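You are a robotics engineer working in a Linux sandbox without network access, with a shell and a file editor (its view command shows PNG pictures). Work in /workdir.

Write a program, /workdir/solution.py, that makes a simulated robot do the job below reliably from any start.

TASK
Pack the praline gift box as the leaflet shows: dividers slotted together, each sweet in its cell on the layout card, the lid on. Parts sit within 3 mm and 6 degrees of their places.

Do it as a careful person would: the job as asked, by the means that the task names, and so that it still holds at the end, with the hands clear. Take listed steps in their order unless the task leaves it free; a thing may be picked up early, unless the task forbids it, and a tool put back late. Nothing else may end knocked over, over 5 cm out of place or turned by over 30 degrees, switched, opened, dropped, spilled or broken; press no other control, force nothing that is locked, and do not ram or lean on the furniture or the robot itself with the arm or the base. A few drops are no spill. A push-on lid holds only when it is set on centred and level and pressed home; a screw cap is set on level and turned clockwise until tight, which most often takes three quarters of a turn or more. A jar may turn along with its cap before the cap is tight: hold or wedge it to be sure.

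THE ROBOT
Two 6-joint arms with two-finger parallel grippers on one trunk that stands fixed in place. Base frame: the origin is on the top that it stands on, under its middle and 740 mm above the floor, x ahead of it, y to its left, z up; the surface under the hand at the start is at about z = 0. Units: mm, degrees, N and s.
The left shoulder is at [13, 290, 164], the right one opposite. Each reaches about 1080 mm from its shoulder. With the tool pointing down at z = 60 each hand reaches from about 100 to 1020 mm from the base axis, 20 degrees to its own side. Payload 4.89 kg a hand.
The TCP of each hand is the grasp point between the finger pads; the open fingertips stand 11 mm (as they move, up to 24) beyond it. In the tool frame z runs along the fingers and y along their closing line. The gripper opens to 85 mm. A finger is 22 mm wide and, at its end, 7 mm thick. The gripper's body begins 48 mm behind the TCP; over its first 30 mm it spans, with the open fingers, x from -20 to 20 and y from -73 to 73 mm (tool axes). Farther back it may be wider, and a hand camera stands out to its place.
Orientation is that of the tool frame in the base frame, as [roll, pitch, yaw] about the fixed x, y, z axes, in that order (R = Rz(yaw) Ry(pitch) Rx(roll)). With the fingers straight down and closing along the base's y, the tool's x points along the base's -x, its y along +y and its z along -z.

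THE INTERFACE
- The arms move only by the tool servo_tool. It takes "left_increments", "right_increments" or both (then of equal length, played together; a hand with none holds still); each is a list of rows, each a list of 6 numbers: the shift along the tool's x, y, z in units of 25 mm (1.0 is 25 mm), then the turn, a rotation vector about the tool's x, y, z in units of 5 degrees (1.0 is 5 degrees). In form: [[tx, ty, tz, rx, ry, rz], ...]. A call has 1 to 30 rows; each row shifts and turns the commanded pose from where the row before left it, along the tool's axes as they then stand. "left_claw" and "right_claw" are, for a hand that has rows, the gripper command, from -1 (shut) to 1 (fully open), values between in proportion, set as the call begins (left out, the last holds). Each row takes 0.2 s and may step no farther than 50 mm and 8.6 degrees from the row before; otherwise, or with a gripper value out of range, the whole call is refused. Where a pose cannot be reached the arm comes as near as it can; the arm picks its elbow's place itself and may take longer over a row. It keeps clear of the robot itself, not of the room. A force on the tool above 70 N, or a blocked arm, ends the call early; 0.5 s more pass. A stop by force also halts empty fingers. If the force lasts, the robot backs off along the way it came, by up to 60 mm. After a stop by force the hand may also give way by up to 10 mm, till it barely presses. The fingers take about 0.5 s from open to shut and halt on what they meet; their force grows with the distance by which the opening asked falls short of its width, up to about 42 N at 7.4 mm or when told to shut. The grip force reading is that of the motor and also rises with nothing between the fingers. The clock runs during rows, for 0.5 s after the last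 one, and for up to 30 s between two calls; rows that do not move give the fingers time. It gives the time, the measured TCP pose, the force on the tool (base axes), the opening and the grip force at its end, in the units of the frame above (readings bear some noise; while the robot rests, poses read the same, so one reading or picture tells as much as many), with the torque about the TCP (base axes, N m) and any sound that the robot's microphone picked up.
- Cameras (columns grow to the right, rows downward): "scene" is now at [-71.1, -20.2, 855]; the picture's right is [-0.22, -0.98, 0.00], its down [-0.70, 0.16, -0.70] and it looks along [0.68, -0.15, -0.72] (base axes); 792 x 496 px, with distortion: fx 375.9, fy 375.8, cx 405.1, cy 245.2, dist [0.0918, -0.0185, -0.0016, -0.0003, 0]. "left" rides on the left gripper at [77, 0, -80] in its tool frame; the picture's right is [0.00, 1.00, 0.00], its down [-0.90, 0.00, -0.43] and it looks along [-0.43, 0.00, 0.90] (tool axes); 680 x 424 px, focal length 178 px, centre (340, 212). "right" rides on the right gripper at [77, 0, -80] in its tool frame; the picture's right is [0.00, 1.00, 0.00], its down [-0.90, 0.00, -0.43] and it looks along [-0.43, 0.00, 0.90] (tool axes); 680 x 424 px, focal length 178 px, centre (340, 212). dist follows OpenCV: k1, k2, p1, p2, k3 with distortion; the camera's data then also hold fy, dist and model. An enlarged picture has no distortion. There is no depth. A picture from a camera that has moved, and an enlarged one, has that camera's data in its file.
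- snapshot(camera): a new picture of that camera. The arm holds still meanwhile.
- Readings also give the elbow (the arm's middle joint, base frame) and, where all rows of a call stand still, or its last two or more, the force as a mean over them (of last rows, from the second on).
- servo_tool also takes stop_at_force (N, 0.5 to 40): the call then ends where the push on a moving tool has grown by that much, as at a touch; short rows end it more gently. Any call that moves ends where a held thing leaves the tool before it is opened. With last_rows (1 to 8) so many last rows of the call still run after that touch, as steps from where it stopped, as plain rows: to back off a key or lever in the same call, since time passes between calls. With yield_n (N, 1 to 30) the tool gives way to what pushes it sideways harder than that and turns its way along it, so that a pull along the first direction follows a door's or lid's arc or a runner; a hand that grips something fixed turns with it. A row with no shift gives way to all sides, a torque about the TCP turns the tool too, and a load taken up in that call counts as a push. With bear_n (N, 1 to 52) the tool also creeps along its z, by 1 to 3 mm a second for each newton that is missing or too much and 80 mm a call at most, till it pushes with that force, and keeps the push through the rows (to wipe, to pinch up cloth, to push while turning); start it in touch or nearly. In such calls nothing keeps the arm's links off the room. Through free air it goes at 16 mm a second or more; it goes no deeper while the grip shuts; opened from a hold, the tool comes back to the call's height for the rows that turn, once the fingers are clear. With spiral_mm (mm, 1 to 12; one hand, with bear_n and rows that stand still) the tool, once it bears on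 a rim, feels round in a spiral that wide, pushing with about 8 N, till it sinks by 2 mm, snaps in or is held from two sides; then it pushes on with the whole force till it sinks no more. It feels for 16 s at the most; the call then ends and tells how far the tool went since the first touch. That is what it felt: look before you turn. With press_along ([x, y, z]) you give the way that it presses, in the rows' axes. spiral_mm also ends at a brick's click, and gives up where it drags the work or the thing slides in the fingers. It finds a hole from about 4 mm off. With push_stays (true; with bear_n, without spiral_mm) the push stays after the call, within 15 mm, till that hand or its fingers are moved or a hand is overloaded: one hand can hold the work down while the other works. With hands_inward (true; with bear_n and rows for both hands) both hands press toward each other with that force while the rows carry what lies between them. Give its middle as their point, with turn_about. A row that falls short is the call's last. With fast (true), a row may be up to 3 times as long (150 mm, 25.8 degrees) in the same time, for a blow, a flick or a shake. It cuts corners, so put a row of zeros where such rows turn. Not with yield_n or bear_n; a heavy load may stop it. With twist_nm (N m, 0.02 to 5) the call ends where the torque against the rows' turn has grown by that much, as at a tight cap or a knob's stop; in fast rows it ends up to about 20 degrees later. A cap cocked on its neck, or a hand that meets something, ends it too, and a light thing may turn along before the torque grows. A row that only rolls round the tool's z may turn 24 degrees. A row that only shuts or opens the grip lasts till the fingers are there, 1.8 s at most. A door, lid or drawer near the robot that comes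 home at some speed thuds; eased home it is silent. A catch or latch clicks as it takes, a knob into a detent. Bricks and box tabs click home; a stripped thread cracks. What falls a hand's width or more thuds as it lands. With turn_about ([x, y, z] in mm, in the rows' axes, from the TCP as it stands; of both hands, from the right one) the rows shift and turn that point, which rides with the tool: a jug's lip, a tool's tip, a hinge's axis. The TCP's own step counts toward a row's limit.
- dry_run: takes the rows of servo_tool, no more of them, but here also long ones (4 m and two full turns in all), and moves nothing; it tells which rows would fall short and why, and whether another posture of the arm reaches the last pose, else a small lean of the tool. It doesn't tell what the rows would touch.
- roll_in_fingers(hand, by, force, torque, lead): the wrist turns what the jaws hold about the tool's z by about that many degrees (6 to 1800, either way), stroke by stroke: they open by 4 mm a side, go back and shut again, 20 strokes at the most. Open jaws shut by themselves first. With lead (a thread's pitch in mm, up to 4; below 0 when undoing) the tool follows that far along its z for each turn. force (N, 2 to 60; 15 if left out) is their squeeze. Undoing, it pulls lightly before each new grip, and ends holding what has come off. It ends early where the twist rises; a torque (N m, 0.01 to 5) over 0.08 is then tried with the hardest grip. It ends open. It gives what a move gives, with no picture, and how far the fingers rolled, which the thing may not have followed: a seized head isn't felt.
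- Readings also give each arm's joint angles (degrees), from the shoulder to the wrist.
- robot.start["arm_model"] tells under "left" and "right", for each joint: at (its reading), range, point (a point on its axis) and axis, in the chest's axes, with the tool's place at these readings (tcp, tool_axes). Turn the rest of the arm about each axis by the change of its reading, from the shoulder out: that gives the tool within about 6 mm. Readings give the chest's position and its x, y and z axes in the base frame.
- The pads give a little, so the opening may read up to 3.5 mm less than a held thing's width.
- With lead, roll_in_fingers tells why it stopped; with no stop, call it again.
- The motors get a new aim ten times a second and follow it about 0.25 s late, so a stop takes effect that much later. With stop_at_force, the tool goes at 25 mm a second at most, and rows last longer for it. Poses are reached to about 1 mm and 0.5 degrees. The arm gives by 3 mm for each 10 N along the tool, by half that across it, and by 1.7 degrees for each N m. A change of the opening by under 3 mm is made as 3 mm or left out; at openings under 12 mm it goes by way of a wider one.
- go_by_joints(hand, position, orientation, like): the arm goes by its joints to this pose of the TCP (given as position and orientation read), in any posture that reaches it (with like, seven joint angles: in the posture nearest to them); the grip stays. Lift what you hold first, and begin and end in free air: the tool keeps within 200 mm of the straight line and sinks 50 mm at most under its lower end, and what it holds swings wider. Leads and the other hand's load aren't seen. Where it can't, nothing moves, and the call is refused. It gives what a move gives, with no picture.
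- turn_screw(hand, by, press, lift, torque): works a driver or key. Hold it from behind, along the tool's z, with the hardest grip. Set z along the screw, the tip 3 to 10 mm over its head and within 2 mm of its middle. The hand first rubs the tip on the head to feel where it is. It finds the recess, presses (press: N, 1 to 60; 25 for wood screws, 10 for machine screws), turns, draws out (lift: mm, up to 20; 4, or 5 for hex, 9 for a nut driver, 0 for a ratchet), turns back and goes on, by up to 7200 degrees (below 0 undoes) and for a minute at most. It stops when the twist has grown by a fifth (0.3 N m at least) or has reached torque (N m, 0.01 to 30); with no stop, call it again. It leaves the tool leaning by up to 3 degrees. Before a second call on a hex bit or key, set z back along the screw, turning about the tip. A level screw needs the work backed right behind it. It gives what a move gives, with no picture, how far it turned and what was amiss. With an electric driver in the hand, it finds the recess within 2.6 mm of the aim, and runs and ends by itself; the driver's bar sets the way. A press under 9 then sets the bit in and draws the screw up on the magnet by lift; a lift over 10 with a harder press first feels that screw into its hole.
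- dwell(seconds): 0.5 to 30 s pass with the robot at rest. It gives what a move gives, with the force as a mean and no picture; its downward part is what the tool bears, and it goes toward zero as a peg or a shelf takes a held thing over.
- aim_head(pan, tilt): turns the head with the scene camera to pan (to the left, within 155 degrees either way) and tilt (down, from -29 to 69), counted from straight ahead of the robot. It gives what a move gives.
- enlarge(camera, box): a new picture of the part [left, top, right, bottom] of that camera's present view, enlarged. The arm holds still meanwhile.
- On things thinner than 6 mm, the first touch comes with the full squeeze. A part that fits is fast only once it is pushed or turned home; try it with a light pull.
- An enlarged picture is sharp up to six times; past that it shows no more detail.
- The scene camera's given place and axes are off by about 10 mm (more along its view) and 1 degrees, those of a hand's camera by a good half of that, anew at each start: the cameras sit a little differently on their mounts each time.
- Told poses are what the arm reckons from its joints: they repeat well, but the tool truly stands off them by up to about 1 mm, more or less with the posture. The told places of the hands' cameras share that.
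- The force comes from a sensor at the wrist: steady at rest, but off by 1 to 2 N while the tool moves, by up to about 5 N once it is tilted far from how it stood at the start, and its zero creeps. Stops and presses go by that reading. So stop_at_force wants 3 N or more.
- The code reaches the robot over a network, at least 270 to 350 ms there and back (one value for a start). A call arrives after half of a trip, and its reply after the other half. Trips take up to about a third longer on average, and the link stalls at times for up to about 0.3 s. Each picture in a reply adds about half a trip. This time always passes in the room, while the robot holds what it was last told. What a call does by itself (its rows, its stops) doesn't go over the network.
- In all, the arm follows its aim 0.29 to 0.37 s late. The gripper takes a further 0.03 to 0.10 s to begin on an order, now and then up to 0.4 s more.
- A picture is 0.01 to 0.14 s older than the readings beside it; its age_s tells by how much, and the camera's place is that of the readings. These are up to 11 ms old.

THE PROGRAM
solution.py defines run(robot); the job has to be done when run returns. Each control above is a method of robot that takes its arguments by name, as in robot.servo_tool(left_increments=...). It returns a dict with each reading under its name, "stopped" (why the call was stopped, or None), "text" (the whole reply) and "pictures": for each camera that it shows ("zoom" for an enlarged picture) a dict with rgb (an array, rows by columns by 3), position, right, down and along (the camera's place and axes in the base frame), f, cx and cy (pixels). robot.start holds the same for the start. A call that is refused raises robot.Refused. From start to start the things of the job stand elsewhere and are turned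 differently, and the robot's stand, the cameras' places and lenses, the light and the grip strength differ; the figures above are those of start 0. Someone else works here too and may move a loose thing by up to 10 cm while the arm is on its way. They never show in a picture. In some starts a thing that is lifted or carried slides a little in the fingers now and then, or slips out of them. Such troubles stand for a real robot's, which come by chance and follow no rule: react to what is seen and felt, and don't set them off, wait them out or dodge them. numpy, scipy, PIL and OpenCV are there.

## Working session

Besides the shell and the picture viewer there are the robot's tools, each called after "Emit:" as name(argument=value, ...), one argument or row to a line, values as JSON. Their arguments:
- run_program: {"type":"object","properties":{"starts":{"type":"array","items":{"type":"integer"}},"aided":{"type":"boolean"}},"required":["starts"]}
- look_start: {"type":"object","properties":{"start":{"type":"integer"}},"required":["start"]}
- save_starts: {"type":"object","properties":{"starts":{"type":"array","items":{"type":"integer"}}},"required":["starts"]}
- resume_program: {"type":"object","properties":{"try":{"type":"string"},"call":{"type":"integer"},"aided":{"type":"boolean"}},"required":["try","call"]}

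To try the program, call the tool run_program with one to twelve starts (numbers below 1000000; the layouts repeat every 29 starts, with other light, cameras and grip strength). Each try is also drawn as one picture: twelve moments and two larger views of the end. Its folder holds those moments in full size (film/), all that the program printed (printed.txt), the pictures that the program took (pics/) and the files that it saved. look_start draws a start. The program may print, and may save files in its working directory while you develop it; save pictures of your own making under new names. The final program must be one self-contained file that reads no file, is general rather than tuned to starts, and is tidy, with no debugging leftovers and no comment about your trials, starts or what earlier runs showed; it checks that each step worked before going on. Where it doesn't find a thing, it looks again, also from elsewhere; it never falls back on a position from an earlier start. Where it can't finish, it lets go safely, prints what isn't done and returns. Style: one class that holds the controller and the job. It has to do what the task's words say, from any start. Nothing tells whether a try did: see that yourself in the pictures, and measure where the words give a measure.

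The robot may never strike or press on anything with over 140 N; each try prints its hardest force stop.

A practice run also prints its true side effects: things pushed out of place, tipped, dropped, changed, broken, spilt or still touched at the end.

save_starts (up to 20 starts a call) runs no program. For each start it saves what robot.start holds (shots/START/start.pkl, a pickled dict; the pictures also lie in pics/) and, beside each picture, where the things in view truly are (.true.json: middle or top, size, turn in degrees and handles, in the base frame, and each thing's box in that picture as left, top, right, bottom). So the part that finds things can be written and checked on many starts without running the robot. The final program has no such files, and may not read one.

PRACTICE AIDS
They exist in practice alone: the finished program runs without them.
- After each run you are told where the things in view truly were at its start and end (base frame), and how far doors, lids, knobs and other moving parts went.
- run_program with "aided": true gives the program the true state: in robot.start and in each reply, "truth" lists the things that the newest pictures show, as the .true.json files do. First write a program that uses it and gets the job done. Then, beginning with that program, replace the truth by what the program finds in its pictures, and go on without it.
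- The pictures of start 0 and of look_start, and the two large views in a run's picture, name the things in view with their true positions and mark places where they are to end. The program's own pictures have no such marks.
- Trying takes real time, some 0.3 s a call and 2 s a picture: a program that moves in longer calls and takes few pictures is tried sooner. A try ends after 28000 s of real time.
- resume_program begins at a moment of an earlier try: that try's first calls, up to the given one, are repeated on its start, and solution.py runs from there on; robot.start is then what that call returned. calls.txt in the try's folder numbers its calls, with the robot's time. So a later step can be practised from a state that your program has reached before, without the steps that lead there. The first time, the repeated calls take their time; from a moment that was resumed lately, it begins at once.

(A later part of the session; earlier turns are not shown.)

```bash
cd /workdir && cat src/b_vision.py
```

```text
# ---------------------------------------------------------------- shapes

UNKNOWN = (np.nan,) * 3     # the colour of a part that only hides others


def solid(points, colour):
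    """A convex part: its face planes, and its edges with the two faces that meet there."""
    hull = ConvexHull(points)
    planes, face = np.unique(hull.equations.round(5), axis=0, return_inverse=True)
    edges, sides = [], []
    for i, (corners, neighbours) in enumerate(zip(hull.simplices, hull.neighbors)):
        for k, j in enumerate(neighbours):
            if i < j and planes[face[i], :3] @ planes[face[j], :3] < 0.9999:
                edges.append(hull.points[np.delete(corners, k)])
                sides.append((face[i], face[j]))
    return Bag(points=hull.points, planes=planes, edges=np.array(edges), sides=np.array(sides), colour=colour)


def block(xs, ys, zs, colour):
    return solid(list(product(xs, ys, zs)), colour)


def slab(length, width, top, colour, bottom=0):
    return block((-length / 2, length / 2), (-width / 2, width / 2), (bottom, top), colour)


def lathe(profile, colour, sides=24):
    """A part that is turned round z from (radius, height) pairs."""
    angles = np.arange(sides) * 2 * np.pi / sides
    return solid([(r * np.cos(a), r * np.sin(a), z) for r, z in profile for a in angles], colour)


def moved(pose, parts):
    return [solid(apply(pose, part.points), part.colour) for part in parts]


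def cast(eye, rays, bodies, ground):
    """Depth and shaded colour of what each ray meets among the bodies, which are (parts, pose) pairs."""
    depth, colour = np.full(len(rays), np.inf), np.tile(np.array(ground, float), (len(rays), 1))
    for parts, pose in bodies:
        origin, directions = apply(inv(pose), eye), rays @ pose[:3, :3]
        for part in parts:
            rate = directions @ part.planes[:, :3].T
            rate[abs(rate) < 1e-9] = 1e-9
            crossing = -(part.planes[:, :3] @ origin + part.planes[:, 3]) / rate
            entry = np.where(rate < 0, crossing, -np.inf)
            near = entry.max(1)
            hit = (near > 0) & (near < depth) & (near < np.where(rate > 0, crossing, np.inf).min(1))
            light = 0.62 + 0.38 * part.planes[entry[hit].argmax(1), :3] @ pose[2, :3]
            depth[hit], colour[hit] = near[hit], np.outer(light, part.colour)
    return depth, colour


def skin(parts, ground, margin, count=6000):
    """Points and colours that a thing and the ground round it show from above."""
    corners = np.vstack([part.points for part in parts])
    spots = np.random.default_rng(0).uniform(corners.min(0) - margin, corners.max(0) + margin, (count, 3))
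    eye = 1e5 * UP
    rays = spots * [1, 1, 0] - eye
    depth, colours = cast(eye, rays, [(parts, np.eye(4))], ground)
    return eye + rays * np.minimum(depth, 1)[:, None], colours


# ---------------------------------------------------------------- pictures

def tones(rgb):
    """Brightness and two colour ratios; edges are measured in these."""
    r, g, b = np.moveaxis(np.asarray(rgb, np.float32), -1, 0)
    grey = (r + g + b) / 3
    return np.stack([grey, 0.6 * (r - g) / (grey + 0.06), 0.6 * ((r + g) / 2 - b) / (grey + 0.06)], -1)


def shades(rgb):
    """Logarithmic brightness and colour, whose differences don't change with exposure or colour cast."""
    r, g, b = np.moveaxis(np.log(np.asarray(rgb, np.float32) + 0.07), -1, 0)
    return np.stack([(r + g + b) / 3, 1.5 * (r - g), 1.3 * ((r + g) / 2 - b)], -1)


def view_of(picture, mount=np.eye(4)):
    axes = Rotation.from_matrix(np.c_[picture['right'], picture['down'], picture['along']])
    told = frame(picture['position'], axes.as_matrix())
    rgb = cv2.GaussianBlur(picture['rgb'].astype(np.float32), (0, 0), 0.7)
    return Bag(told=told, pose=told @ mount, fingers=[], size=np.array(rgb.shape[1::-1]),
               tones=tones(rgb / np.percentile(rgb.mean(-1), 85)), shades=shades(rgb / 255),
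               focal=np.array([picture['f'], picture.get('fy', picture['f'])]),
               centre=np.array([picture['cx'], picture['cy']]) - 0.5, distortion=picture.get('dist'))


def project(view, points, pose=None):
    local = apply(inv(view.pose if pose is None else pose), points)
    x, y = np.moveaxis(local[..., :2] / np.maximum(local[..., 2:], 1e-3), -1, 0)
    if view.distortion is not None:
        k1, k2, p1, p2, k3 = view.distortion
        r = np.minimum(x * x + y * y, 3)
        gain = 1 + r * (k1 + r * (k2 + r * k3))
        x, y = x * gain + 2 * p1 * x * y + p2 * (r + 2 * x * x), y * gain + 2 * p2 * x * y + p1 * (r + 2 * y * y)
    return np.stack([x, y], -1) * view.focal + view.centre


def inside(view, pixels):
    return ((pixels > 2) & (pixels < view.size - 3)).all(-1)


def sample(image, pixels):
    """The image's values at a two-dimensional array of pixels."""
    return cv2.remap(image, pixels.astype(np.float32), None, cv2.INTER_LINEAR, borderMode=cv2.BORDER_REPLICATE)


# ---------------------------------------------------------------- finding a thing by its colours

def marks_of(parts, ground, margin, count=140):
    """Points of every colour that a thing and the ground round it show from above; rare colours get a fair share."""
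    points, colours = skin(parts, ground, margin)
    _, hues, areas = np.unique(unit(colours).round(3), axis=0, return_inverse=True, return_counts=True)
    shares = (count * areas ** 0.4 / (areas ** 0.4).sum()).astype(int)
    return np.vstack([points[hues.ravel() == hue][:share] for hue, share in enumerate(shares)])


def expected_shades(thing, pose, eye, bodies):
    """What the eye should see of the bodies at the thing's marks, blurred by the step of the search."""
    jitter = np.array(list(product((-0.7, 0, 0.7), (-0.7, 0, 0.7), (0,)))) * thing.step
    rays = apply(pose, thing.marks + jitter[:, None]).reshape(-1, 3) - eye
    return shades(cast(eye, rays, bodies, thing.ground)[1]).reshape(len(jitter), -1, 3).mean(0)


def blurred_shades(view, thing, point):
    pixels_per_step = thing.step * view.focal[0] / norm(point - view.pose[:3, 3])
    return cv2.GaussianBlur(view.shades, (0, 0), 0.5 * pixels_per_step)


def scan(view, thing, centre, reach, yaws):
    """How well the thing's look from above agrees with the view, for each yaw and each place of a grid."""
    step, image = thing.step, blurred_shades(view, thing, centre)
    half, border = int(np.ceil(reach / step)), int(norm(thing.marks[:, :2], axis=1).max() / step) + 1
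    axis = np.arange(-half - border, half + border + 1) * step
    grid = centre + np.stack(np.meshgrid(axis, axis, 0, indexing='ij'), -1)[:, :, 0]
    heights, backdrop, layers = np.round(thing.marks[:, 2] / step) * step, np.median(image, axis=(0, 1)), {}
    for height in set(heights):
        pixels = project(view, grid + height * UP)
        layer = (sample(image, pixels) - backdrop) * inside(view, pixels)[..., None]
        layers[height] = np.stack([*np.moveaxis(layer, -1, 0), dot(layer, layer)])
    expected = expected_shades(thing, np.eye(4), 1e5 * UP, [(thing.looks, np.eye(4))])
    span, scores = 2 * half + 1, []
    expected -= expected.mean(0)
    for yaw in yaws:
        cells = np.round(apply(flat(0, 0, 0, yaw), thing.marks)[:, :2] / step).astype(int) + border
        sums, agreed = np.zeros((4, span, span), np.float32), np.zeros((3, span, span), np.float32)
        for (i, j), height, shade in zip(cells, heights, expected):
            seen = layers[height][:, i:i + span, j:j + span]
            sums += seen
            agreed += seen[:3] * shade[:, None, None]
        spread = sums[3] - (sums[:3] ** 2).sum(0) / len(cells)
        scores.append(2 * agreed.sum(0) / (spread + (expected ** 2).sum()))
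    return np.array(scores), grid[border:-border, border:-border]


def in_sight(view, points, others):
    eye = view.pose[:3, 3]
    return (cast(eye, points - eye, [*others, *view.fingers], UNKNOWN)[0] > 1) & inside(view, project(view, points))


def compare(view, thing, pose, others=()):
    """The pose near the given one at which the thing looks most like the view, and that likeness, up to 1."""
    eye, shown = view.pose[:3, 3], in_sight(view, apply(pose, thing.marks) + 8 * UP, others)
    if shown.mean() < 0.3:
        return Bag(pose=pose, likeness=0)
    image = blurred_shades(view, thing, pose[:3, 3])
    for size in (1, 0.5, 0.25):
        without = expected_shades(thing, pose, eye, others)[shown]
        expected = expected_shades(thing, pose, eye, [(thing.looks, pose), *others])[shown] - without
        shifts = np.linspace(-2, 2, 5) * size * thing.step
        yaws = np.degrees(shifts / thing.radius) if thing.period > 1 else [0]
        poses = [pose @ flat(x, y, 0, yaw) for x, y, yaw in product(shifts, shifts, yaws)]
        seen = sample(image, project(view, np.array([apply(near, thing.marks[shown]) for near in poses]))) - without
        seen, expected = seen - seen.mean(1, keepdims=True), expected - expected.mean(0)
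        scores = 2 * (seen * expected).sum((1, 2)) / (seen ** 2 + expected ** 2 + 1e-4).sum((1, 2))
        pose = poses[scores.argmax()]
    return Bag(pose=pose, likeness=scores.max() * min(1, 0.2 + shown.mean()))


def search(view, thing, centre, reach, taken=(), others=(), count=8):
    """The thing's likeliest poses within reach of the centre, away from the points that other things take."""
    stride = np.degrees(2 * thing.step / thing.radius)
    yaws = np.linspace(0, thing.period, int(np.ceil(thing.period / stride)), endpoint=False)
    scores, grid = scan(view, thing, centre, reach, yaws)
    if len(taken):
        scores[:, KDTree(taken[:, :2]).query(grid[..., :2])[0] < 10] = -1
    found = []
    while len(found) < 8 * count and sum(candidate.likeness > 0 for candidate in found) < count:
        k, i, j = np.unravel_index(scores.argmax(), scores.shape)
        found.append(compare(view, thing, flat(*grid[i, j], yaws[k]), others))
        alike = (abs(wrap(yaws - yaws[k], thing.period)) < 3 * stride) | (found[-1].likeness == 0)
        scores[alike[:, None, None] & (norm(grid - grid[i, j], axis=2) < 5 * thing.step)] = -1
    return sorted(found, key=lambda candidate: -candidate.likeness)


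# ---------------------------------------------------------------- measuring a thing by its edges

def outline(view, parts, pose, others, ground, spacing=2.):
    """Points on the edges that a thing should show in the view, with the change of tone across each.

    That change is given twice, as what lies behind the edge may be lit or in shadow.
    """
    eye = view.pose[:3, 3]
    local_eye, points, directions = apply(inv(pose), eye), [], []
    for part in parts:
        facing = (part.planes[:, :3] @ local_eye + part.planes[:, 3] > 0)[part.sides]
        normals = part.planes[part.sides, :3]
        crease = facing.all(1) & (dot(normals[:, 0], normals[:, 1]) < 0.75)
        for start, end in part.edges[(facing[:, 0] != facing[:, 1]) | crease]:
            count = int(np.clip(round(norm(end - start) / spacing), 3 if len(part.edges) <= 12 else 1, 40))
            points.append(start + (np.arange(count)[:, None] + 0.5) / count * (end - start))
            directions.append(np.tile(unit(end - start), (count, 1)))
    points, directions = np.vstack(points), np.vstack(directions) @ pose[:3, :3].T
    world = apply(pose, points)
    aside = 0.25 * unit(np.cross(world - eye, directions))
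    bodies = [(parts, pose), *others, *view.fingers]
    (depth_a, colour_a), (depth_b, colour_b) = (cast(eye, world + s * aside - eye, bodies, ground) for s in (1, -1))
    pixels = project(view, world)
    along = project(view, world + 0.1 * directions) - pixels
    normal = unit(along[:, ::-1] * [1, -1])
    across = dot(project(view, world + aside) - pixels, normal)
    behind = np.where(depth_a > depth_b, 1, 0)[:, None]
    contrast = np.stack([tones(colour_a * light ** behind) - tones(colour_b * light ** (1 - behind))
                         for light in (1, 0.5)], 2)
    unhidden = (1 - np.maximum(depth_a, depth_b)) * norm(world - eye, axis=1) < 1
    strength = norm(contrast, axis=1, keepdims=True)
    keep = inside(view, pixels) & unhidden & (strength[:, 0, 0] > 0.08) & (norm(along, axis=1) > 0.1 * abs(across))
    return Bag(view=view, points=points[keep], pixels=pixels[keep], contrast=(contrast / strength.clip(0.1))[keep],
               normal=(normal * np.sign(across)[:, None])[keep], scale=abs(across[keep]) / 0.25)


def responses(edges, reach, steps):
    """Pixel offsets across each edge point, and how strongly the expected change of tone shows there."""
    offsets = np.linspace(-reach, reach, steps) * edges.scale[:, None]
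    normal = edges.normal[:, None]
    pixels = edges.pixels[:, None] + offsets[..., None] * normal
    across = normal * np.maximum(0.8, offsets[:, 1] - offsets[:, 0])[:, None, None]
    along = normal[..., ::-1] * [1, -1] * np.minimum(0.5 * edges.scale, 2.5)[:, None, None]
    change = sum(s * sample(edges.view.tones, pixels + k * along + s * across) for k in (-1, 0, 1) for s in (1, -1))
    return offsets, (change / 3 @ edges.contrast).max(2) * inside(edges.view, pixels)


def match(edges, reach):
    """Notes for each edge point where the picture shows it, and how clearly."""
    offsets, response = responses(edges, reach + 0.3, 41)
    middle = response[:, 1:-1]
    peaks = middle * ((middle >= response[:, :-2]) & (middle > response[:, 2:]))
    nearness = np.exp(-0.5 * (offsets[:, 1:-1] / edges.scale[:, None] / reach) ** 2)
    rows, best = np.arange(len(peaks)), (peaks * nearness).argmax(1)
    a, b, c = (response[rows, best + k] for k in range(3))
    fraction = np.clip((a - c) / np.minimum(2 * (a - 2 * b + c), -1e-6), -0.5, 0.5)
    shift = offsets[rows, best + 1] + fraction * (offsets[:, 1] - offsets[:, 0])
    edges.found = edges.pixels + shift[:, None] * edges.normal
    edges.weight = np.clip((peaks[rows, best] - 0.015) / 0.06, 0, 1)
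    return edges


def misfit(edges, pose, camera=None):
    """By how many mm the thing's edges at this pose miss those that were matched."""
    return dot(project(edges.view, apply(pose, edges.points), camera) - edges.found, edges.normal) / edges.scale


def vote(edges, pose, moves, spans, grain=0.8):
    """The pose, within the spans of the given moves, at which most edge points meet an edge of the picture."""
    edges.found = edges.pixels
    slopes = np.stack([misfit(edges, pose @ twist(0.01 * move)) / 0.01 for move in moves], 1)
    strides = grain / np.maximum(np.percentile(abs(slopes), 90, axis=0), 0.05)
    axes = [np.linspace(-span, span, 2 * int(np.ceil(span / stride)) + 1) for span, stride in zip(spans, strides)]
    grid = np.stack(np.meshgrid(*axes), -1).reshape(-1, len(axes)).astype(np.float32)
    reach = (abs(slopes) @ spans).max() + grain
    steps = 2 * int(2 * reach / grain) + 1
    support = cv2.dilate(np.tanh(responses(edges, reach, steps)[1] / 0.12).astype(np.float32), np.ones((1, 2)))
    score = np.zeros(len(grid), np.float32)
    for slope, row in zip((slopes * (steps - 1) / 2 / reach).astype(np.float32), support):
        score += row[(grid @ slope + (steps + 1) / 2).astype(np.int32).clip(0, steps - 1)]
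    return pose @ twist(grid[score.argmax()] @ moves)


def solve(residuals, weights, count, scale, rounds=4):
    """Least squares in which residuals far beyond the scale count for little."""
    x = np.zeros(count)
    for _ in range(rounds):
        r = residuals(x)
        slopes = np.stack([(residuals(x + 0.01 * e) - r) / 0.01 for e in np.eye(count)], 1)
        w = weights / (1 + (r / scale) ** 2) ** 2
        x -= np.linalg.solve(slopes.T @ (slopes * w[:, None]) + 0.01 * np.eye(count), slopes.T @ (w * r) + 0.01 * x)
    return x


def support_of(edges, pose):
    """The share of the edges that the picture shows, of those across the thing or those along it, whichever is less."""
    error = misfit(edges, pose)
    shown = (edges.weight > 0.3) & (abs(error) < 0.3 + 0.7 / edges.scale)
    telling = [(misfit(edges, pose @ frame(step)) - error) ** 2 + 1e-6 for step in np.eye(3)[:2]]
    return min(np.average(shown, weights=weights) for weights in telling)


def adjust(outlines, pose, moves, scale):
    """The pose, reached by the given moves, that brings the edges closest to where they were matched."""
    weights = np.concatenate([edges.weight for edges in outlines])
    steps = solve(lambda x: np.concatenate([misfit(edges, pose @ twist(x @ moves)) for edges in outlines]),
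                  weights, len(moves), scale)
    return pose @ twist(steps @ moves)


def fit(views, parts, pose, moves, spans, others, ground):
    """Fits a thing's edges to the views by the given moves, after a vote over the spans of the first ones."""
    if spans:
        edges = outline(views[0], parts, pose, others, ground, 3.)
        if len(edges.points) > 8:
            pose = vote(edges, pose, moves[:len(spans)], np.array(spans, float))
    for reach in (1.2, 0.8, 0.5):
        outlines = [outline(view, parts, pose, others, ground) for view in views]
        if min(len(edges.points) for edges in outlines) < 8:
            return Bag(pose=pose, support=0, outlines=[])
        pose = adjust([match(edges, reach) for edges in outlines], pose, moves, reach)
    return Bag(pose=pose, support=np.mean([support_of(edges, pose) for edges in outlines]), outlines=outlines)


def triangulate(views, parts, pose, moves, spans, others, ground):
    """Fits a thing that may stand at any height and slant: to each view by itself, and then to all."""
    singles = [fit([view], parts, pose, moves[:5], spans, others, ground) for view in views]
    outlines = [edges for single in singles for edges in single.outlines]
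    if len(outlines) < len(views):
        return Bag(pose=pose, support=0)
    for scale in (20, 2):
        pose = adjust(outlines, pose, moves, scale)
    return fit(views, parts, pose, moves, None, others, ground)
```

```bash
cd /workdir && sed -n 1,420p src/d_job.py
```

```text
# ---------------------------------------------------------------- the job

ROW_UNITS = np.array([25, 25, 25, 5, 5, 5])
ROOM = 25               # what the arm should keep from everything
LEAST_ROOM = 6          # and what it must
ABOVE_ALL = 300         # a height that clears the leaflet and the card wherever they stand
LOOKOUT = 400
TRIES = 5
UNCALIBRATED = (16, 16, 12, 3)      # how far off in x, y, z and yaw the box may seem before calibration


class Trouble(Exception):
    """A step that didn't work."""


class Packer:
    """Finds the parts, packs them in the leaflet's order and checks each step."""

    def __init__(self, robot):
        self.robot, self.state = robot, robot.start
        self.hand = self.aim = self.held = None
        self.mount = np.eye(4)      # from the camera's told pose to its true one
        self.bias = np.eye(4)       # from the tool's pose as it reads to the pose that goes with the camera's
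        self.table = 0
        self.random = np.random.default_rng(0)
        self.mat, self.box, self.rack, self.lid = the_mat(), the_box(), the_rack(), the_lid()
        self.leaflet, self.card, self.bar, self.pralines = the_leaflet(), the_card(), the_bar(), the_pralines()
        self.dividers = [divider(True, flat(0, y, FLOOR)) for y in GUIDES]
        self.dividers += [divider(False, flat(x, SHORT_MIDDLE, FLOOR, 90)) for x in CROSSINGS]
        self.bar.place = flat(0, BAR_ROW, FLOOR)
        self.to_pack = [*self.dividers, *self.pralines, self.bar, self.lid]
        self.packed = []

    # ------------------------------------------------------------ what is known

    def known(self, *but):
        things = [self.mat, self.box, self.rack, self.leaflet, self.card, *self.to_pack]
        return [thing for thing in things if thing.pose is not None and thing not in but]

    def bodies(self, *but):
        return [(thing.looks, self.pose() @ thing.in_hand if thing is self.held else thing.pose)
                for thing in self.known(*but)]

    def points(self, things):
        return np.vstack([np.zeros((0, 3))] + [apply(thing.pose, thing.body) for thing in things])

    def obstacles(self, *but):
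        """Points on the things that stand high enough to meet the arm."""
        return self.points([thing for thing in self.known(self.held, *but) if thing.height > 40])

    def goal(self, thing):
        """The thing's place in the box, the way round that takes the least turning."""
        place = self.box.pose @ thing.place
        turned = yaw_of(thing.pose) - yaw_of(place)
        return place @ flat(0, 0, 0, turned - (wrap(turned, thing.symmetry) if thing.symmetry else 0))

    # ------------------------------------------------------------ moving

    def use(self, hand):
        self.hand = hand
        self.aim = self.pose()

    def reading(self, name):
        return self.state[f'{self.hand}_{name}']

    def pose(self):
        rotation = Rotation.from_euler('xyz', self.reading('orientation'), degrees=True)
        return frame(self.reading('position'), rotation.as_matrix()) @ self.bias

    def follow(self, poses, gap=None, **options):
        """Leads the tool through the poses, and tells why it stopped short if it did."""
        rows = [(offset(a, b) / ROW_UNITS).tolist() for a, b in zip([self.aim, *poses], poses)]
        if gap is not None:
            options[f'{self.hand}_claw'] = float(np.clip(2 * gap / FULL_GAP - 1, -1, 1))
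        for first in range(0, len(rows), 30):
            batch = rows[first:first + 30]
            self.state = self.robot.servo_tool(**{f'{self.hand}_increments': batch}, **options)
            reached = poses[first + len(batch) - 1]
            error = offset(reached, self.pose())
            if self.state['stopped'] or abs(error).max() > 6:
                self.aim = self.pose()
                return self.state['stopped'] or 'the arm fell short'
            self.aim = reached @ twist(0.4 * error)
        return None

    def move(self, poses, **options):
        stopped = self.follow(poses, **options)
        if stopped:
            raise Trouble(stopped)

    def go(self, goal, pace=40, **options):
        self.move(sweep(self.hand, self.aim, goal, pace), **options)

    def rise(self, height, pace=20):
        self.go(raised(self.aim, height), pace)

    def lower(self, depth, pace, force=5):
        """Goes straight down by the depth, or until the tool touches; tells how far it came."""
        start = self.pose()[2, 3]
        self.follow(sweep(self.hand, self.aim, raised(self.aim, -depth), pace), stop_at_force=force)
        return start - self.pose()[2, 3]

    def grip(self, gap):
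        self.follow([self.aim] * 3, gap)

    def settle(self, goal, tolerance):
        """Brings the tool to the goal more closely than one move does, by coming back to it until it is there."""
        self.go(goal, 15)
        for attempt in range(40):
            if (abs(offset(goal, self.pose())) < np.array(tolerance) * (1 + attempt / 40)).all():
                return
            aside = raised(goal, 6) @ twist(self.random.uniform(-1, 1, 6) * [4, 4, 1, 1.5, 1.5, 1.5])
            self.move([aside, aside, goal])

    def fingertips(self, pose):
        return apply(pose, [(x, 0, FINGERTIP) for x in (-PAD_HALF_WIDTH, PAD_HALF_WIDTH)])[:, 2].min()

    def underside(self, pose):
        """The height of the lowest point of the fingers and of what they hold."""
        lowest = apply(pose @ self.held.in_hand, self.held.body)[:, 2].min() if self.held else np.inf
        return min(lowest, self.fingertips(pose))

    def headroom(self, poses):
        """The height that the fingers and what they hold need, to pass over everything along the poses."""
        if self.leaflet.pose is None or self.card.pose is None:
            return ABOVE_ALL
        width = 15 + max(self.reading('finger_gap') / 2 + 20, self.held.radius + 10 if self.held else 0)
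        tips = np.array(poses)[:, :2] @ [0, 0, FINGERTIP, 1]
        points = self.points(self.known(self.held))
        return points[KDTree(tips).query(points[:, :2])[0] < width, 2].max(initial=20) + 14

    def way_to(self, goal):
        """The lowest way to the goal on which the arm stays clear, and the room that it leaves."""
        obstacles, best = self.obstacles(), None
        wanted = min(ROOM, *clearance(self.hand, [self.aim, goal], obstacles)) - 3
        least = self.headroom([self.aim, *sweep(self.hand, self.aim, goal, 15)])
        for extra in (0, 40, 90, 150, 240):
            ends = [raised(pose, max(0, least + extra - self.underside(pose))) for pose in (self.aim, goal)]
            stops = [self.aim, *ends, goal]
            poses = [pose for start, end in zip(stops, stops[1:]) if abs(offset(start, end)).max() > 0.01
                     for pose in sweep(self.hand, start, end, 25 if self.held else 45)] or [goal]
            way = Bag(poses=poses, room=clearance(self.hand, poses, obstacles).min())
            if best is None or way.room > best.room:
                best = way
            if way.room >= wanted:
                break
        return best

    def travel(self, goal, gap=None):
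        way = self.way_to(goal)
        if way.room < 0:
            raise Trouble('the arm has no clear way')
        self.move(way.poses, gap=gap)

    # ------------------------------------------------------------ looking

    def picture(self, points, margin):
        """A picture from the hand camera, enlarged to the points and a margin round them."""
        whole = view_of(self.robot.start['pictures'][self.hand])
        corners = points + margin * np.array(list(product((-1, 1), (-1, 1), (0,))))[:, None]
        pixels = project(whole, corners, self.pose() @ CAMERA @ self.mount)
        low, high = pixels.min((0, 1)).clip(0, whole.size), pixels.max((0, 1)).clip(0, whole.size)
        half = np.maximum(high - low, whole.size / 6) / 2
        middle = ((low + high) / 2).clip(half, whole.size - half)
        box = np.r_[middle - half, middle + half].astype(int).tolist()
        return self.robot.enlarge(camera=self.hand, box=box)['pictures']['zoom']

    def look(self, points, margin=10):
        """A view of the points; from here on the tool's pose is counted from where the camera was."""
        view = view_of(self.picture(points, margin), self.mount)
        change = inv(self.pose()) @ view.told @ inv(CAMERA)
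        self.bias, self.aim = self.bias @ change, self.aim @ change
        view.fingers = [(gripper(self.reading('finger_gap')), self.pose())]
        return view

    def stand_over(self, point, distance, yaw=None, tilt=0, gap=None):
        """Brings the camera to this distance from the point, as near to the given yaw and tilt as is clear."""
        yaw = yaw_of(self.aim) if yaw is None else yaw
        eye = (CAMERA @ self.mount)[:3, 3]
        options = np.array(list(product(range(-180, 180, 15), range(-50, 51, 10), (1, 0.85))))
        poses = np.array([flat(*point, yaw + spin) @ POINT_DOWN @ frame(rotation=turn([0, lean, 0]))
                          @ frame(-eye - share * distance * UP) for spin, lean, share in options])
        room = clearance(self.hand, poses, self.obstacles())
        costs = abs(options - [0, tilt, 1]) @ [0.2, 1.5, 100] + 5 * (ROOM - room).clip(0)
        for k in np.argsort(costs)[:200]:
            if room[k] > LEAST_ROOM and self.underside(poses[k]) >= self.headroom([poses[k]]):
                way = self.way_to(poses[k])
                if way.room > 0:
                    return self.move(way.poses, gap=gap)
        raise Trouble('there is no clear place to look from')

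    # ------------------------------------------------------------ finding and measuring

    def candidates(self, view, thing, centre, reach, count):
        rivals = self.known(thing, self.mat, self.box, self.rack) if thing in self.to_pack else ()
        return search(view, thing, np.r_[centre[:2], self.table + thing.foot], reach,
                      self.points(rivals), self.bodies(thing), count)

    def recognise(self, view, thing, centre):
        """Notes the thing's pose if the view shows it close to the centre."""
        found = self.candidates(view, thing, centre, 4 * thing.step, 3)[0]
        if found.likeness > thing.sure:
            thing.pose = found.pose
        return found.likeness > thing.sure

    def spot(self, view, thing, centre, reach):
        """Searches the view for the thing, and checks the likeliest places in enlarged pictures."""
        return any(self.recognise(self.look(apply(found.pose, thing.body), 20), thing, found.pose[:3, 3])
                   for found in self.candidates(view, thing, centre, reach, 8)[:3] if found.likeness > thing.sure - 0.2)

    def find(self, things, centre, reach, distance):
        """Searches for the things round the centre, from one standpoint after another."""
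        missing = list(things)
        facing = yaw_of(self.box.pose if self.box.pose is not None else self.mat.pose) - 90
        for x, y, spin in ((0, 0, 0), (0, 0, 180), (0, 1, 0), (0, -1, 0), (0, 1, 180), (0, -1, 180),
                           (1, 0, 90), (-1, 0, -90), (0, 2.5, 30), (0, -2.5, -30)):
            point = apply(flat(*centre[:2], 0, facing), np.array([x, y, 0]) * min(reach, 200))
            try:
                self.stand_over(point, distance, facing + spin, gap=None if self.held else FULL_GAP)
            except Trouble:
                continue
            view = self.look(point[None], reach + 30)
            missing = [thing for thing in missing if not self.spot(view, thing, point, reach)]
            if not missing:
                return
        raise Trouble('could not find the ' + ', the '.join(thing.name for thing in missing))

    def measure(self, thing, views, spans=(9, 9, 4)):
        """Fits the thing's pose to the views, and tells whether they bear it out.

        One view tells its place; two tell its height as well, and the slant of all but a sweet.
        """
        moves = [X, Y] + [YAW] * (thing.period > 1)
        spans = spans and spans[:len(moves)]
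        if len(views) > 1:
            moves += [Z] if thing.soft else [PITCH, Z, ROLL]
        method = triangulate if len(views) > 1 else fit
        result = method(views, thing.parts, thing.pose, np.array(moves), spans, self.bodies(thing), thing.ground)
        if result.support > 0.45:
            self.shift(thing, result.pose)
        return result.support > 0.45

    def shift(self, thing, pose):
        """Notes a thing's new pose; what is packed goes along with the box."""
        if thing is self.box:
            for content in self.packed:
                content.pose = pose @ inv(thing.pose) @ content.pose
        thing.pose = pose

    def inspect(self, thing, spin=0):
        """Views of the thing: one from straight above, or one from either side of it."""
        views = []
        yaw = yaw_of(self.aim) + wrap(yaw_of(thing.pose) - yaw_of(self.aim), thing.period)
        for aside in thing.standpoints:
            self.stand_over(apply(flat(*thing.pose[:3, 3], yaw), (0, aside, thing.height / 2)),
                            160 + 0.7 * thing.radius, yaw + spin, gap=None if self.held else 50)
            views.append(self.look(self.points([self.box if self.boxed(thing) else thing]), 20))
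        return views

    def locate(self, thing):
        """Measures the thing, and searches for it if it is no longer where it was."""
        for attempt in range(4):
            views = self.inspect(thing, 60 * attempt)
            if self.boxed(thing) and thing is not self.box:
                self.measure(self.box, views[:1], (3, 3, 2))
            if self.boxed(thing) or self.recognise(views[0], thing, thing.pose[:3, 3]):
                if self.measure(thing, views):
                    return views
            self.find([thing], thing.pose[:3, 3], 130, 300)
        raise Trouble(f'could not measure the {thing.name}')

    def boxed(self, thing):
        return (abs(apply(inv(self.box.pose), thing.pose[:3, 3])[:2]) < 60).all()

    def face(self, thing, views, yaws, spans=None):
        """Turns a thing's pose by that one of the yaws at which the views show its key parts."""
        supports = np.zeros(len(yaws))
        for (k, yaw), view in product(enumerate(yaws), views):
            pose = thing.pose @ flat(0, 0, 0, yaw)
            if spans:
                pose = fit([view], thing.parts, pose, np.array([X, Y, Z, YAW]), spans, (), thing.ground).pose
            supports[k] += fit([view], thing.key, pose, np.array([X, Y]), None, [(thing.parts, pose)], GOLD).support
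        thing.pose = thing.pose @ flat(0, 0, 0, yaws[supports.argmax()])
        return supports

    def find_mat(self):
        """Searches all cameras' pictures for the mat, with the hands high up at one lookout after another."""
        for hand in SIDES:
            self.use(hand)
            self.rise(max(LOOKOUT - self.underside(self.aim), 0), 45)
        for x, y in ((520, 330), (420, 520), (560, 140), (300, 300)):
            found = []
            for hand, side in SIDES.items():
                self.use(hand)
                self.travel(hold(x, -side * y, LOOKOUT, 180), FULL_GAP)
            for camera in (*SIDES, 'scene'):
                view = view_of(self.robot.snapshot(camera=camera)['pictures'][camera])
                found += search(view, self.mat, np.array([550., 0, 0]), 700)
            best = max(found, key=lambda candidate: candidate.likeness)
            if best.likeness > self.mat.sure:
                self.mat.pose = best.pose
                return
        raise Trouble('could not find the mat')

    def choose_hand(self):
        """The hand on the mat's side does the job, and the other waits out of its way."""
        worker, idle = sorted(SIDES, key=lambda hand: norm(shoulder(hand) - self.mat.pose[:3, 3]))
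        self.use(idle)
        self.travel(hold(420, -560 * SIDES[idle], LOOKOUT, 180))
        self.use(worker)

    def calibrate(self):
        """Finds how the hand camera truly sits, from views of the box from several sides."""
        box, views = self.box, []
        ahead = bearing(box.pose[:3, 3] - shoulder(self.hand))
        for aside, spin, tilt, distance in ((0, 90, 0, 200), (90, 180, 0, 190), (-90, 180, 0, 190),
                                            (0, 180, 20, 260), (0, 270, 0, 190), (0, 215, -20, 200)):
            self.stand_over(apply(box.pose, (aside, 0, 10)), distance, ahead + spin, tilt, FULL_GAP)
            views.append(self.look(self.points([box]), 16))
        self.face(box, views[:1], (0, 90, 180, 270), UNCALIBRATED)
        for spans in (UNCALIBRATED, (2, 2)):
            outlines = []
            for view in views:
                view.pose = view.told @ self.mount
                rough = fit([view], box.parts, box.pose, np.array([X, Y, Z, YAW]), spans, (), box.ground)
                outlines += fit([view], box.parts, rough.pose, np.eye(6), None, (), box.ground).outlines
            weights = np.concatenate([edges.weight for edges in outlines])
            for scale in (20, 2, 0.4):
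                x = solve(lambda x: np.concatenate([
                    misfit(edges, box.pose @ twist(x[6:]), edges.view.told @ self.mount @ twist(x[:6]))
                    for edges in outlines]), weights, 12, scale)
                self.mount, box.pose = self.mount @ twist(x[:6]), box.pose @ twist(x[6:])
        for view in views:
            view.pose = view.told @ self.mount
        box.pose = level(box.pose)
        self.table = box.pose[2, 3] - MAT_TOP
        return all(self.measure(box, [view], None) for view in views[::-1])

    def read_card(self):
        """Gives each praline the cell in which the card shows its colour, and sorts them row by row."""
        discs = apply(self.card.pose @ SHEET, DISCS)
        for spin in (-90, 90, -45, 45, 0):
            self.stand_over(apply(self.card.pose, (0, -140, 0)), 340, yaw_of(self.card.pose) - 90 + spin)
            view = self.look(discs, 25)
            if in_sight(view, discs, self.bodies(self.card)).all():
                break
        else:
            raise Trouble('could not read the layout card')
        seen = sample(cv2.blur(view.shades, (15, 15)), project(view, discs)[None])[0]
        printed = shades([LAYOUT[praline.name] for praline in self.pralines])
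        costs = norm((seen - seen.mean(0))[:, None] - (printed - printed.mean(0)), axis=2)
        self.pralines = [self.pralines[k] for k in linear_sum_assignment(costs)[1]]
        for praline, cell in zip(self.pralines, CELLS):
            praline.place = flat(*cell, FLOOR)
        self.to_pack = [*self.dividers, *self.pralines, self.bar, self.lid]

    def survey(self):
        self.find_mat()
        self.choose_hand()
        self.find([self.box], self.mat.pose[:3, 3], 110, 420)
        view = self.look(self.points([self.box]), 25)
        self.measure(self.box, [view], (12, 12, 5))
        self.face(self.box, [view], (0, 90, 180, 270), UNCALIBRATED)
        middle = self.box.pose[:3, 3]
        self.find([self.leaflet, self.card], middle, 600, 420)
        for _ in range(3):
            if self.calibrate():
                break
            self.mount = np.eye(4)
            self.find([self.box], middle, 130, 300)
        else:
            raise Trouble('could not calibrate the hand camera')
        self.mat.pose[2, 3] = self.table
        self.find([self.leaflet, self.card, self.mat, self.rack, self.lid, *self.pralines[:3]], middle, 560, 380)
        self.read_card()
        seen = [praline.pose[:3, 3] for praline in self.pralines if praline.pose is not None]
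        unseen = [praline for praline in self.pralines if praline.pose is None]
        self.find([*unseen, self.bar], np.median(seen, axis=0), 150, 280)
        self.find(self.dividers[::-1], self.rack.pose[:3, 3], 90, 240)

    # ------------------------------------------------------------ picking and placing

    def opening(self, thing):
        return thing.width + (12 if thing.soft else 18)

    def best_grip(self, thing, pose=None):
        """The tool's pose in the thing's frame that leaves most room at both ends, and that room."""
        pose = thing.pose if pose is None else pose
        goal = self.goal(Bag(pose=pose, place=thing.place, symmetry=thing.symmetry))
        leans = range(-45, 46, 5) if thing is self.lid else range(-20, 21, 10)
        options = [(x, height, yaw, lean) for x, height, yaw in thing.grips for lean in leans]
        grips = [hold(x, 0, height, yaw, lean) for x, height, yaw, lean in options]
        poses = np.array([[raised(end @ grip, lift) for end in (pose, goal) for lift in (0, 45)] for grip in grips])
        room = clearance(self.hand, poses.reshape(-1, 4, 4), self.obstacles(thing)).reshape(len(grips), -1).min(1)
        near = self.points([other for other in self.known(thing) if other in self.to_pack])
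        fingers = np.array([finger_room(pose @ grip, self.opening(thing), near) for grip in grips])
        rolls = posture(self.hand, poses[:, 0]).roll
        worth = (np.minimum(room, ROOM) + 3 * np.minimum(fingers, 6) - 0.02 * abs(rolls)
                 - abs(np.array(options)) @ [0.05, 0, 0, 0.4] - 100 * (room < LEAST_ROOM))
        return grips[worth.argmax()], room[worth.argmax()]

    def holding(self, thing):
        gap = self.reading('finger_gap')
        return gap > 0.6 * thing.width and self.reading('grip_force') > (0.35 if thing.soft else 5)

    def squeeze(self, thing):
        """Shuts the fingers on the thing. A sweet is spoilt unless they only just touch it, so they feel their way."""
        if not thing.soft:
            return self.grip(0)
        for gap in thing.width - np.arange(0.4, 3, 0.4):
            self.grip(thing.width + 3.5)
            self.grip(gap)
            if self.reading('grip_force') > 1:
                return

    def pick(self, thing, views):
        if thing.key and self.face(thing, views, (0, 180)).max() < 0.4:
            raise Trouble(f'could not see the notches of the {thing.name}')
```

```bash
cd /workdir && sed -n 420,540p src/d_job.py; cat src/z_dev.py; cat dev/sum.py dev/ed.py dev/core.py dev/g2.py; ls dev; ls runs | tail -20
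```

```text
            raise Trouble(f'could not see the notches of the {thing.name}')
        grip, room = self.best_grip(thing)
        if room < LEAST_ROOM:
            raise Trouble(f'the {thing.name} is out of reach')
        over = thing.height + 18 - self.underside(grip)
        self.travel(raised(thing.pose @ grip, over), self.opening(thing))
        if not self.measure(thing, [self.look(self.points([thing]))], None):
            raise Trouble(f'the {thing.name} has moved')
        self.settle(raised(thing.pose @ grip, over - 12), (1, 0.4, 1, 9, 9, 0.5))
        depth = self.pose()[2, 3] - (thing.pose @ grip)[2, 3]
        if self.lower(depth, 3) < depth - 2:
            raise Trouble(f'the fingers met something over the {thing.name}')
        self.squeeze(thing)
        if not self.holding(thing):
            raise Trouble(f'the fingers missed the {thing.name}')
        thing.in_hand = inv(grip @ twist(offset(thing.pose @ grip, self.pose()) * (X + Z + PITCH)))
        self.held = thing
        self.rise(12, 4)

    def measure_held(self, view):
        """Notes how the held thing now sits in the fingers."""
        thing, tool = self.held, self.pose()
        if not self.holding(thing):
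            raise Trouble(f'the {thing.name} slipped out')
        moves, spans = (np.eye(6), (5, 1.5)) if thing is self.lid else (Y[None], None)
        result = fit([view], moved(thing.in_hand, thing.parts), tool, moves, spans, self.bodies(thing), CREAM)
        if result.support > 0.45:
            thing.in_hand = inv(tool) @ result.pose @ thing.in_hand

    def align(self, thing, height):
        """Brings the held thing to the height over its place, until a picture shows it there."""
        leeway = np.array([0.7, 0.7, 1.5, 9, 9, 9] if thing.soft else [0.5, 0.4, 1.5, 9, 9, 0.3])
        for attempt in range(8):
            view = self.look(self.points([self.box]))
            if thing is not self.lid and not self.measure(self.box, [view], (3, 3, 2)):
                return False
            self.measure_held(view)
            tool = raised(self.goal(thing), height) @ inv(thing.in_hand)
            if (abs(offset(tool, self.pose())) < leeway * (1 + attempt / 8)).all():
                break
            self.settle(tool, 0.8 * leeway)
        return True

    def set_down(self, thing, goal, drop=0):
        """Lowers the held thing to the goal, or to the drop height over it, and lets go if it came that far."""
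        depth = (self.pose() @ thing.in_hand - goal)[2, 3] - drop
        if self.lower(depth + (0 if drop else 3), 1, 6) < depth - 3:
            self.rise(depth / 2, 4)
            return False
        self.grip(thing.width + (5 if thing.soft else 13))
        self.held, thing.pose = None, goal
        self.rise(30, 10)
        return True

    def place(self, thing):
        entry = 29 if thing is self.lid else 23
        for _ in range(TRIES):
            tool = self.goal(thing) @ inv(thing.in_hand)
            self.travel(raised(tool, entry))
            drop = self.box.pose[2, 3] + DIVIDER_TOP + 1 - self.fingertips(tool) if thing.soft else 0
            if not self.align(thing, entry):
                self.locate(self.box)
            elif self.set_down(thing, self.goal(thing), drop):
                return
        raise Trouble(f'the {thing.name} did not go all the way down')

    def in_place(self, thing):
        error = offset(self.goal(thing), thing.pose)
        return norm(error[:3]) < 2.5 and abs(error[5]) < 4.5 and slant(thing.pose) < 4

    def let_go(self):
        """Puts what the hand still holds back where it came from, and draws the hand up."""
        thing = self.held
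        if thing and self.holding(thing):
            tool = raised(thing.pose, 12) @ inv(thing.in_hand)
            self.travel(tool)
            self.look(self.points([thing]))
            for attempt in range(12):
                self.settle(tool @ twist(self.random.normal(0, 0.08 * attempt) * Y), (0.5, 0.3, 1.5, 9, 9, 0.3))
                if self.set_down(thing, thing.pose):
                    return
        if thing:
            thing.pose = level(self.pose() @ thing.in_hand)
            thing.pose[2, 3] = self.table + thing.foot
        self.held = None
        self.grip(self.reading('finger_gap') + 10)
        self.rise(30, 10)

    def pack(self, thing):
        for _ in range(TRIES):
            try:
                views = self.locate(thing)
                if self.in_place(thing):
                    self.packed.append(thing)
                    return
                if thing is self.lid:
                    self.locate(self.box)
                self.pick(thing, views)
                self.place(thing)
            except Trouble as trouble:
                print(f'Trying again: {trouble}.')
                self.let_go()
        raise Trouble(f'the {thing.name} would not go into its place')

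    def run(self):
        try:
            self.survey()
            for thing in self.to_pack:
                self.pack(thing)
            self.rise(80)
            print('The box is packed and its lid is on.')
        except Trouble as trouble:
            left = ', '.join(thing.name for thing in self.to_pack if thing not in self.packed)
            print(f'Gave up: {trouble}. Not packed: {left}.')


def run(robot):
    Packer(robot).run()


# ================================================================ dev harness
import pickle, time, traceback
np.set_printoptions(precision=2, suppress=True, linewidth=200)
ALIAS = {'box': 'gift box', 'lid': 'ribboned lid', 'leaflet': 'praline leaflet'}
_fit = fit
LAST = {}


def fit(*a, **k):
    r = _fit(*a, **k); LAST['fit'] = r; return r


_search = search


def search(*a, **k):
    r = _search(*a, **k); LAST['search'] = r[0]; return r


class Spy:
    def __init__(s, robot, dev): s.r, s.d, s.start, s.Refused, s.n = robot, dev, robot.start, robot.Refused, 0
    def __getattr__(s, name):
        def call(**k):
            r = getattr(s.r, name)(**k); s.n += 1; s.clock = r.get('clock', 0) or getattr(s, 'clock', 0)
            s.d.note(r)
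            if r.get('stopped') and 'as much as was asked' not in r['stopped']: s.d.say('STOP', r['stopped'])
            if name in ('snapshot', 'enlarge'):
                p = r['pictures']['zoom' if name == 'enlarge' else k['camera']]
                fr = [f.name for f in traceback.extract_stack()[:-1] if f.name not in ('look', 'picture', '<genexpr>', '<listcomp>')]
                s.d.log.append(dict(tag=fr[-1], stack=fr[-4:], n=s.n, pic=p, cam=k['camera'], hand=s.d.hand, pose=s.d.pose(), mount=s.d.mount, gap=s.d.reading('finger_gap'),
                                    truth=r.get('truth'), cur=s.d.cur, table=s.d.table, held=(s.d.held.in_hand if s.d.held else None), poses=[(t.name, t.pose.copy()) for t in s.d.known()]))
            return r
        return call


class Dev(Packer):
    def __init__(s, robot):
        s.log, s.truth, s.cur, s.lines = [], {}, '', []
        super().__init__(Spy(robot, s)); s.note(robot.start)
    def say(s, *a): s.lines.append(f'[{s.robot.n} #{len(s.log)}] ' + ' '.join(map(str, a)))
    def note(s, r):
        T = r.get('truth') or []
        for n in set(t['name'] for t in T): s.truth[n] = [t for t in T if t['name'] == n]
    def err(s, th, pose=None):
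        pose = th.pose if pose is None else pose
        c = s.truth.get(ALIAS.get(th.name, th.name))
        if not c or pose is None: return ''
        def tp(t):
            P = flat(*t['centre'][:2], t['foot_top_z'][0], t['yaw'])
            return P @ frame((0, -t['size'][1] / 2, 0)) if th.height > 100 else P
        t = min(c, key=lambda t: norm(tp(t)[:2, 3] - pose[:2, 3])); e = offset(tp(t), pose); e[5] = wrap(e[5], getattr(th, 'symmetry', 360) or 1e-3)
        return f"err {e[[0, 1, 2, 5]].round(1)}" + (f" TILT {t['tilt']}" if t['tilt'] else '')
    def candidates(s, view, th, c, r, n):
        f = super().candidates(view, th, c, r, n); s.say('spot' if n > 3 else '  recog', th.name, '; '.join(f'{g.likeness:.2f} ' + s.err(th, g.pose) for g in f[:2 if n > 3 else 1])); return f
    def measure(s, th, views, *a, **k):
        before = th.pose; ok = super().measure(th, views, *a, **k); f = LAST['fit']
        s.say('measure', th.name, len(views), ok, f'{f.support:.2f}', 'moved', offset(before, f.pose)[[0, 1, 2, 5]].round(1), s.err(th, f.pose), f'slant {slant(f.pose):.1f}' if len(views) > 1 else ''); return ok
    def face(s, th, *a):
        r = super().face(th, *a); s.say('face', th.name, np.array(r), s.err(th)); return r
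    def calibrate(s):
        r = super().calibrate(); s.say('mount', offset(np.eye(4), s.mount), 'table', round(s.table, 2)); return r
    def best_grip(s, th, pose=None):
        g, room = super().best_grip(th, pose)
        if pose is None: s.say('grip', th.name, g[:3, 3].round(), 'lean', round(np.degrees(np.arccos(min(1, -g[2, 2])))), 'room', round(room))
        return g, room
    def grip(s, gap):
        g0 = s.reading('finger_gap'); super().grip(gap)
        if gap < g0 and (gap < 1 or s.reading('grip_force') > 0.25): s.say('gap', round(gap, 1), '->', s.reading('finger_gap'), s.reading('grip_force'))
    def lower(s, depth, *a):
        d = super().lower(depth, *a); s.say('lower', round(depth, 1), '->', round(d, 1), s.reading('force')); return d
    def measure_held(s, view):
        th = s.held; b = th.in_hand; e0 = s.err(th, s.pose() @ b); super().measure_held(view); f = LAST['fit']
        d = f.pose @ b; d = np.r_[apply(inv(s.pose()), d[:3, 3]) - b[:3, 3], offset(s.pose(), f.pose)[3:]]
        s.say('inhand', s.reading('finger_gap'), s.reading('grip_force'), f'{f.support:.2f} slid', d.round(1), s.err(th, s.pose() @ th.in_hand))
    def set_down(s, th, goal, *a):
        s.say('set_down off', offset(goal, s.pose() @ th.in_hand).round(1)); return super().set_down(th, goal, *a)
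    def in_place(s, th):
        r = super().in_place(th); e = offset(s.goal(th), th.pose)[[0, 1, 2, 5]]; pass
        if norm(e[:2]) < 30: s.say('IN PLACE', th.name, r, e.round(1))
        return r
    def let_go(s):
        s.say('LET GO', traceback.format_exc().strip().split('\n')[-1]); super().let_go()
    def pack(s, th):
        s.cur = th.name; s.say('=====', th.name); super().pack(th)


def run(robot):
    d = Dev(robot); t0 = time.time()
    try: d.run()
    finally:
        open('trace.txt', 'w').write('\n'.join(d.lines) + '\n')
        for l in d.log: l['pic'] = dict(l['pic'], rgb=None, png=cv2.imencode('.jpg', l['pic']['rgb'][..., ::-1], [1, 97, cv2.IMWRITE_JPEG_SAMPLING_FACTOR, cv2.IMWRITE_JPEG_SAMPLING_FACTOR_444])[1])
        pickle.dump(d.log, open('log.pkl', 'wb')); print('calls', d.robot.n, 'pics', len(d.log), 'cpu', round(time.process_time()), 'wall', round(time.time() - t0))
import sys,glob,re
for d in sorted(glob.glob(f'/workdir/runs/{sys.argv[1]}*'),key=lambda d:int(d.split('start')[1])):
    try: T=open(d+'/trace.txt').read().split('\n')
    except Exception: print(d,'no trace'); continue
    o=[]
    for t in T:
        m=re.match(r'\[(\d+) #(\d+)\] (.*)',t)
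        if not m: continue
        n,k,b=m.groups(); b=re.sub(r' +',' ',b).replace('[ ','[').replace(' ]',']').replace(' divider','D').replace(' praline','').replace('<run_path>.Trouble: ','').replace('; the commanded pose is now the measured one','')
        if b.startswith('====='): o.append('\n  '+b[6:11]+':')
        elif b.startswith('gap') and not b.startswith('gap 0'): o.append(b.split()[-1]+'N')
        elif b.startswith('IN PLACE'): o.append(('ok' if 'True' in b else f'NOT#{k}')+b[b.index('['):])
        elif b.startswith('STOP'): o.append(f'STOP@{n}#{k}('+('left' if 'left the tool' in b else b[5:60])+')')
        elif b.startswith('LET GO') and 'left the tool' not in b: o.append(f'LETGO@{n}#{k}({b[7:50]})')
        elif b.startswith('lower'):
            w=b.split()
            if float(w[3])<float(w[1])-5: o.append(f'jam@{n}({w[1]}>{w[3]})')
        elif b.startswith('NOTE'): o.append(f'{b[5:]}@{n}#{k}')
    s=' '.join(o)
    print(d.split('/')[-1],s if len(sys.argv)>2 else '\n'.join(l for l in s.split('\n') if re.search('STOP|LETGO|NOT|jam|@',l)))
V='/workdir/src/b_vision.py'; J='/workdir/src/d_job.py'; D='/workdir/src/z_dev.py'; G='/workdir/src/a_geom.py'; M='/workdir/src/c_models.py'
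def sub(f,a,b):
    s=open(f).read(); assert s.count(a)==1,(f,a,s.count(a)); open(f,'w').write(s.replace(a,b))
def between(f,a,b,new):
    s=open(f).read(); assert s.count(a)==1,(a,s.count(a)); i=s.index(a); j=s.index(b,i+1); open(f,'w').write(s[:i]+new+s[j:])
import sys,glob,pickle
for f in ('a_geom','b_vision','c_models'): exec(open(f'/workdir/src/{f}.py').read())
from mont import *
from truth import *
np.set_printoptions(precision=2,suppress=True,linewidth=200)
def tp(t):
    P=flat(*t['centre'][:2],t['foot_top_z'][0],t['yaw'])
    return P@frame((0,-t['size'][1]/2,0)) if t['name'] in('praline leaflet','layout card') else P
ALIAS={'box':'gift box','lid':'ribboned lid','leaflet':'praline leaflet','mat':'gift box'}
def err(th,pose,T):
    c=[tp(t) for t in T if t['name']==ALIAS.get(th.name,th.name)]
    if not c: return None
    P=min(c,key=lambda P:norm(P[:2,3]-pose[:2,3])); e=offset(P,pose); e[5]=wrap(e[5],th.period) if th.period>1 else 0; return e
from showlog import rgb
def load(run):
    L=pickle.load(open(glob.glob(f"/workdir/runs/{run}*/log.pkl")[0],"rb"))
    return L
def lv(l):
    rgb(l); v=view_of(l["pic"],l["mount"]); v.fingers=[(gripper(l["gap"]),v.told@inv(CAMERA))] if l["cam"]==l["hand"] else []; v.tool=v.told@inv(CAMERA); v.rgb=l["pic"]["rgb"]; return v
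def draw(v,outs=(),pose=None):
    im=v.rgb.copy()
    for e in outs:
        if e.view is not v: continue
        ok=(abs(misfit(e,pose))<.3+.7/e.scale)&(e.weight>.3)
        for p,o in zip(project(v,apply(pose,e.points)),ok): cv2.circle(im,tuple((p*16).round().astype(int)),16,(0,255,0) if o else (255,0,0),-1,cv2.LINE_AA,4)
    return im


class Dev(Dev):
    def run(s):
        s.survey()
        steps = [3.3, 6.5, 14]
        k0 = int(abs(s.box.pose[0, 3] + s.box.pose[1, 3]))
        for k, th in enumerate([*s.pralines, s.bar]):
            s.cur = th.name; s.step = steps[(k + k0) % 3]
            try:
                views = s.locate(th)
                grip, room = s.best_grip(th)
                s.travel(raised(th.pose @ grip, 30), s.opening(th)); s.look(s.points([th]))
                s.settle(raised(th.pose @ grip, 16), (1, 0.4, 1, 9, 9, 0.5))
                s.lower(s.pose()[2, 3] - (th.pose @ grip)[2, 3], 3)
                out = []; hard = (3.2, 3.7, 4.2)[(k + k0) % 3]
                for n, over in ((4, 0.5), (4, 0.8), (9, hard), (2, 0.8)):
                    out.append(f'| {over}:')
                    for _ in range(n):
                        s.follow([s.aim] * 2, th.width + 12)
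                        st = s.follow([s.aim] * 3, th.width - over)
                        out.append(f"{s.reading('grip_force')}" + (f"!{s.reading('finger_gap') - th.width:.1f}" if st else ''))
                print('G', th.name[:5], ' '.join(out))
                s.grip(s.opening(th)); s.rise(30, 10)
            except Trouble as t:
                print('T', th.name, t)
a.png
b.png
cal7.pkl
core.py
e1.py
e10.py
e11.py
e2.py
e3.py
e4.py
e5.py
e6.py
e7.py
e8.py
e9.py
ed.py
explib.py
g1.py
g2.py
geo.py
kin.py
kin2.py
kinlib.py
lab.py
lidreach.py
lr2.py
lr3.py
m0.png
m12.png
m18.png
m24.png
m6.png
mont.py
p1.py
p2.py
p3.py
plot.py
rectv.py
s1.py
showlog.py
sum.py
t1.py
t2.py
t3.py
t4.py
t5.py
t6.py
t7.py
tr.sh
truth.py
u1.py
u10.py
u11.py
u12.py
u2.py
u3.py
u4.py
u5.py
u6.py
u7.py
u8.py
u9.py
vis.py
x1.py
026_start1
026_start2
026_start3
026_start4
026_start5
027_start5
028_start0
028_start1
028_start3
028_start4
029_start0
029_start1
029_start2
029_start3
029_start4
029_start5
030_start0
030_start1
030_start2
030_start4
```

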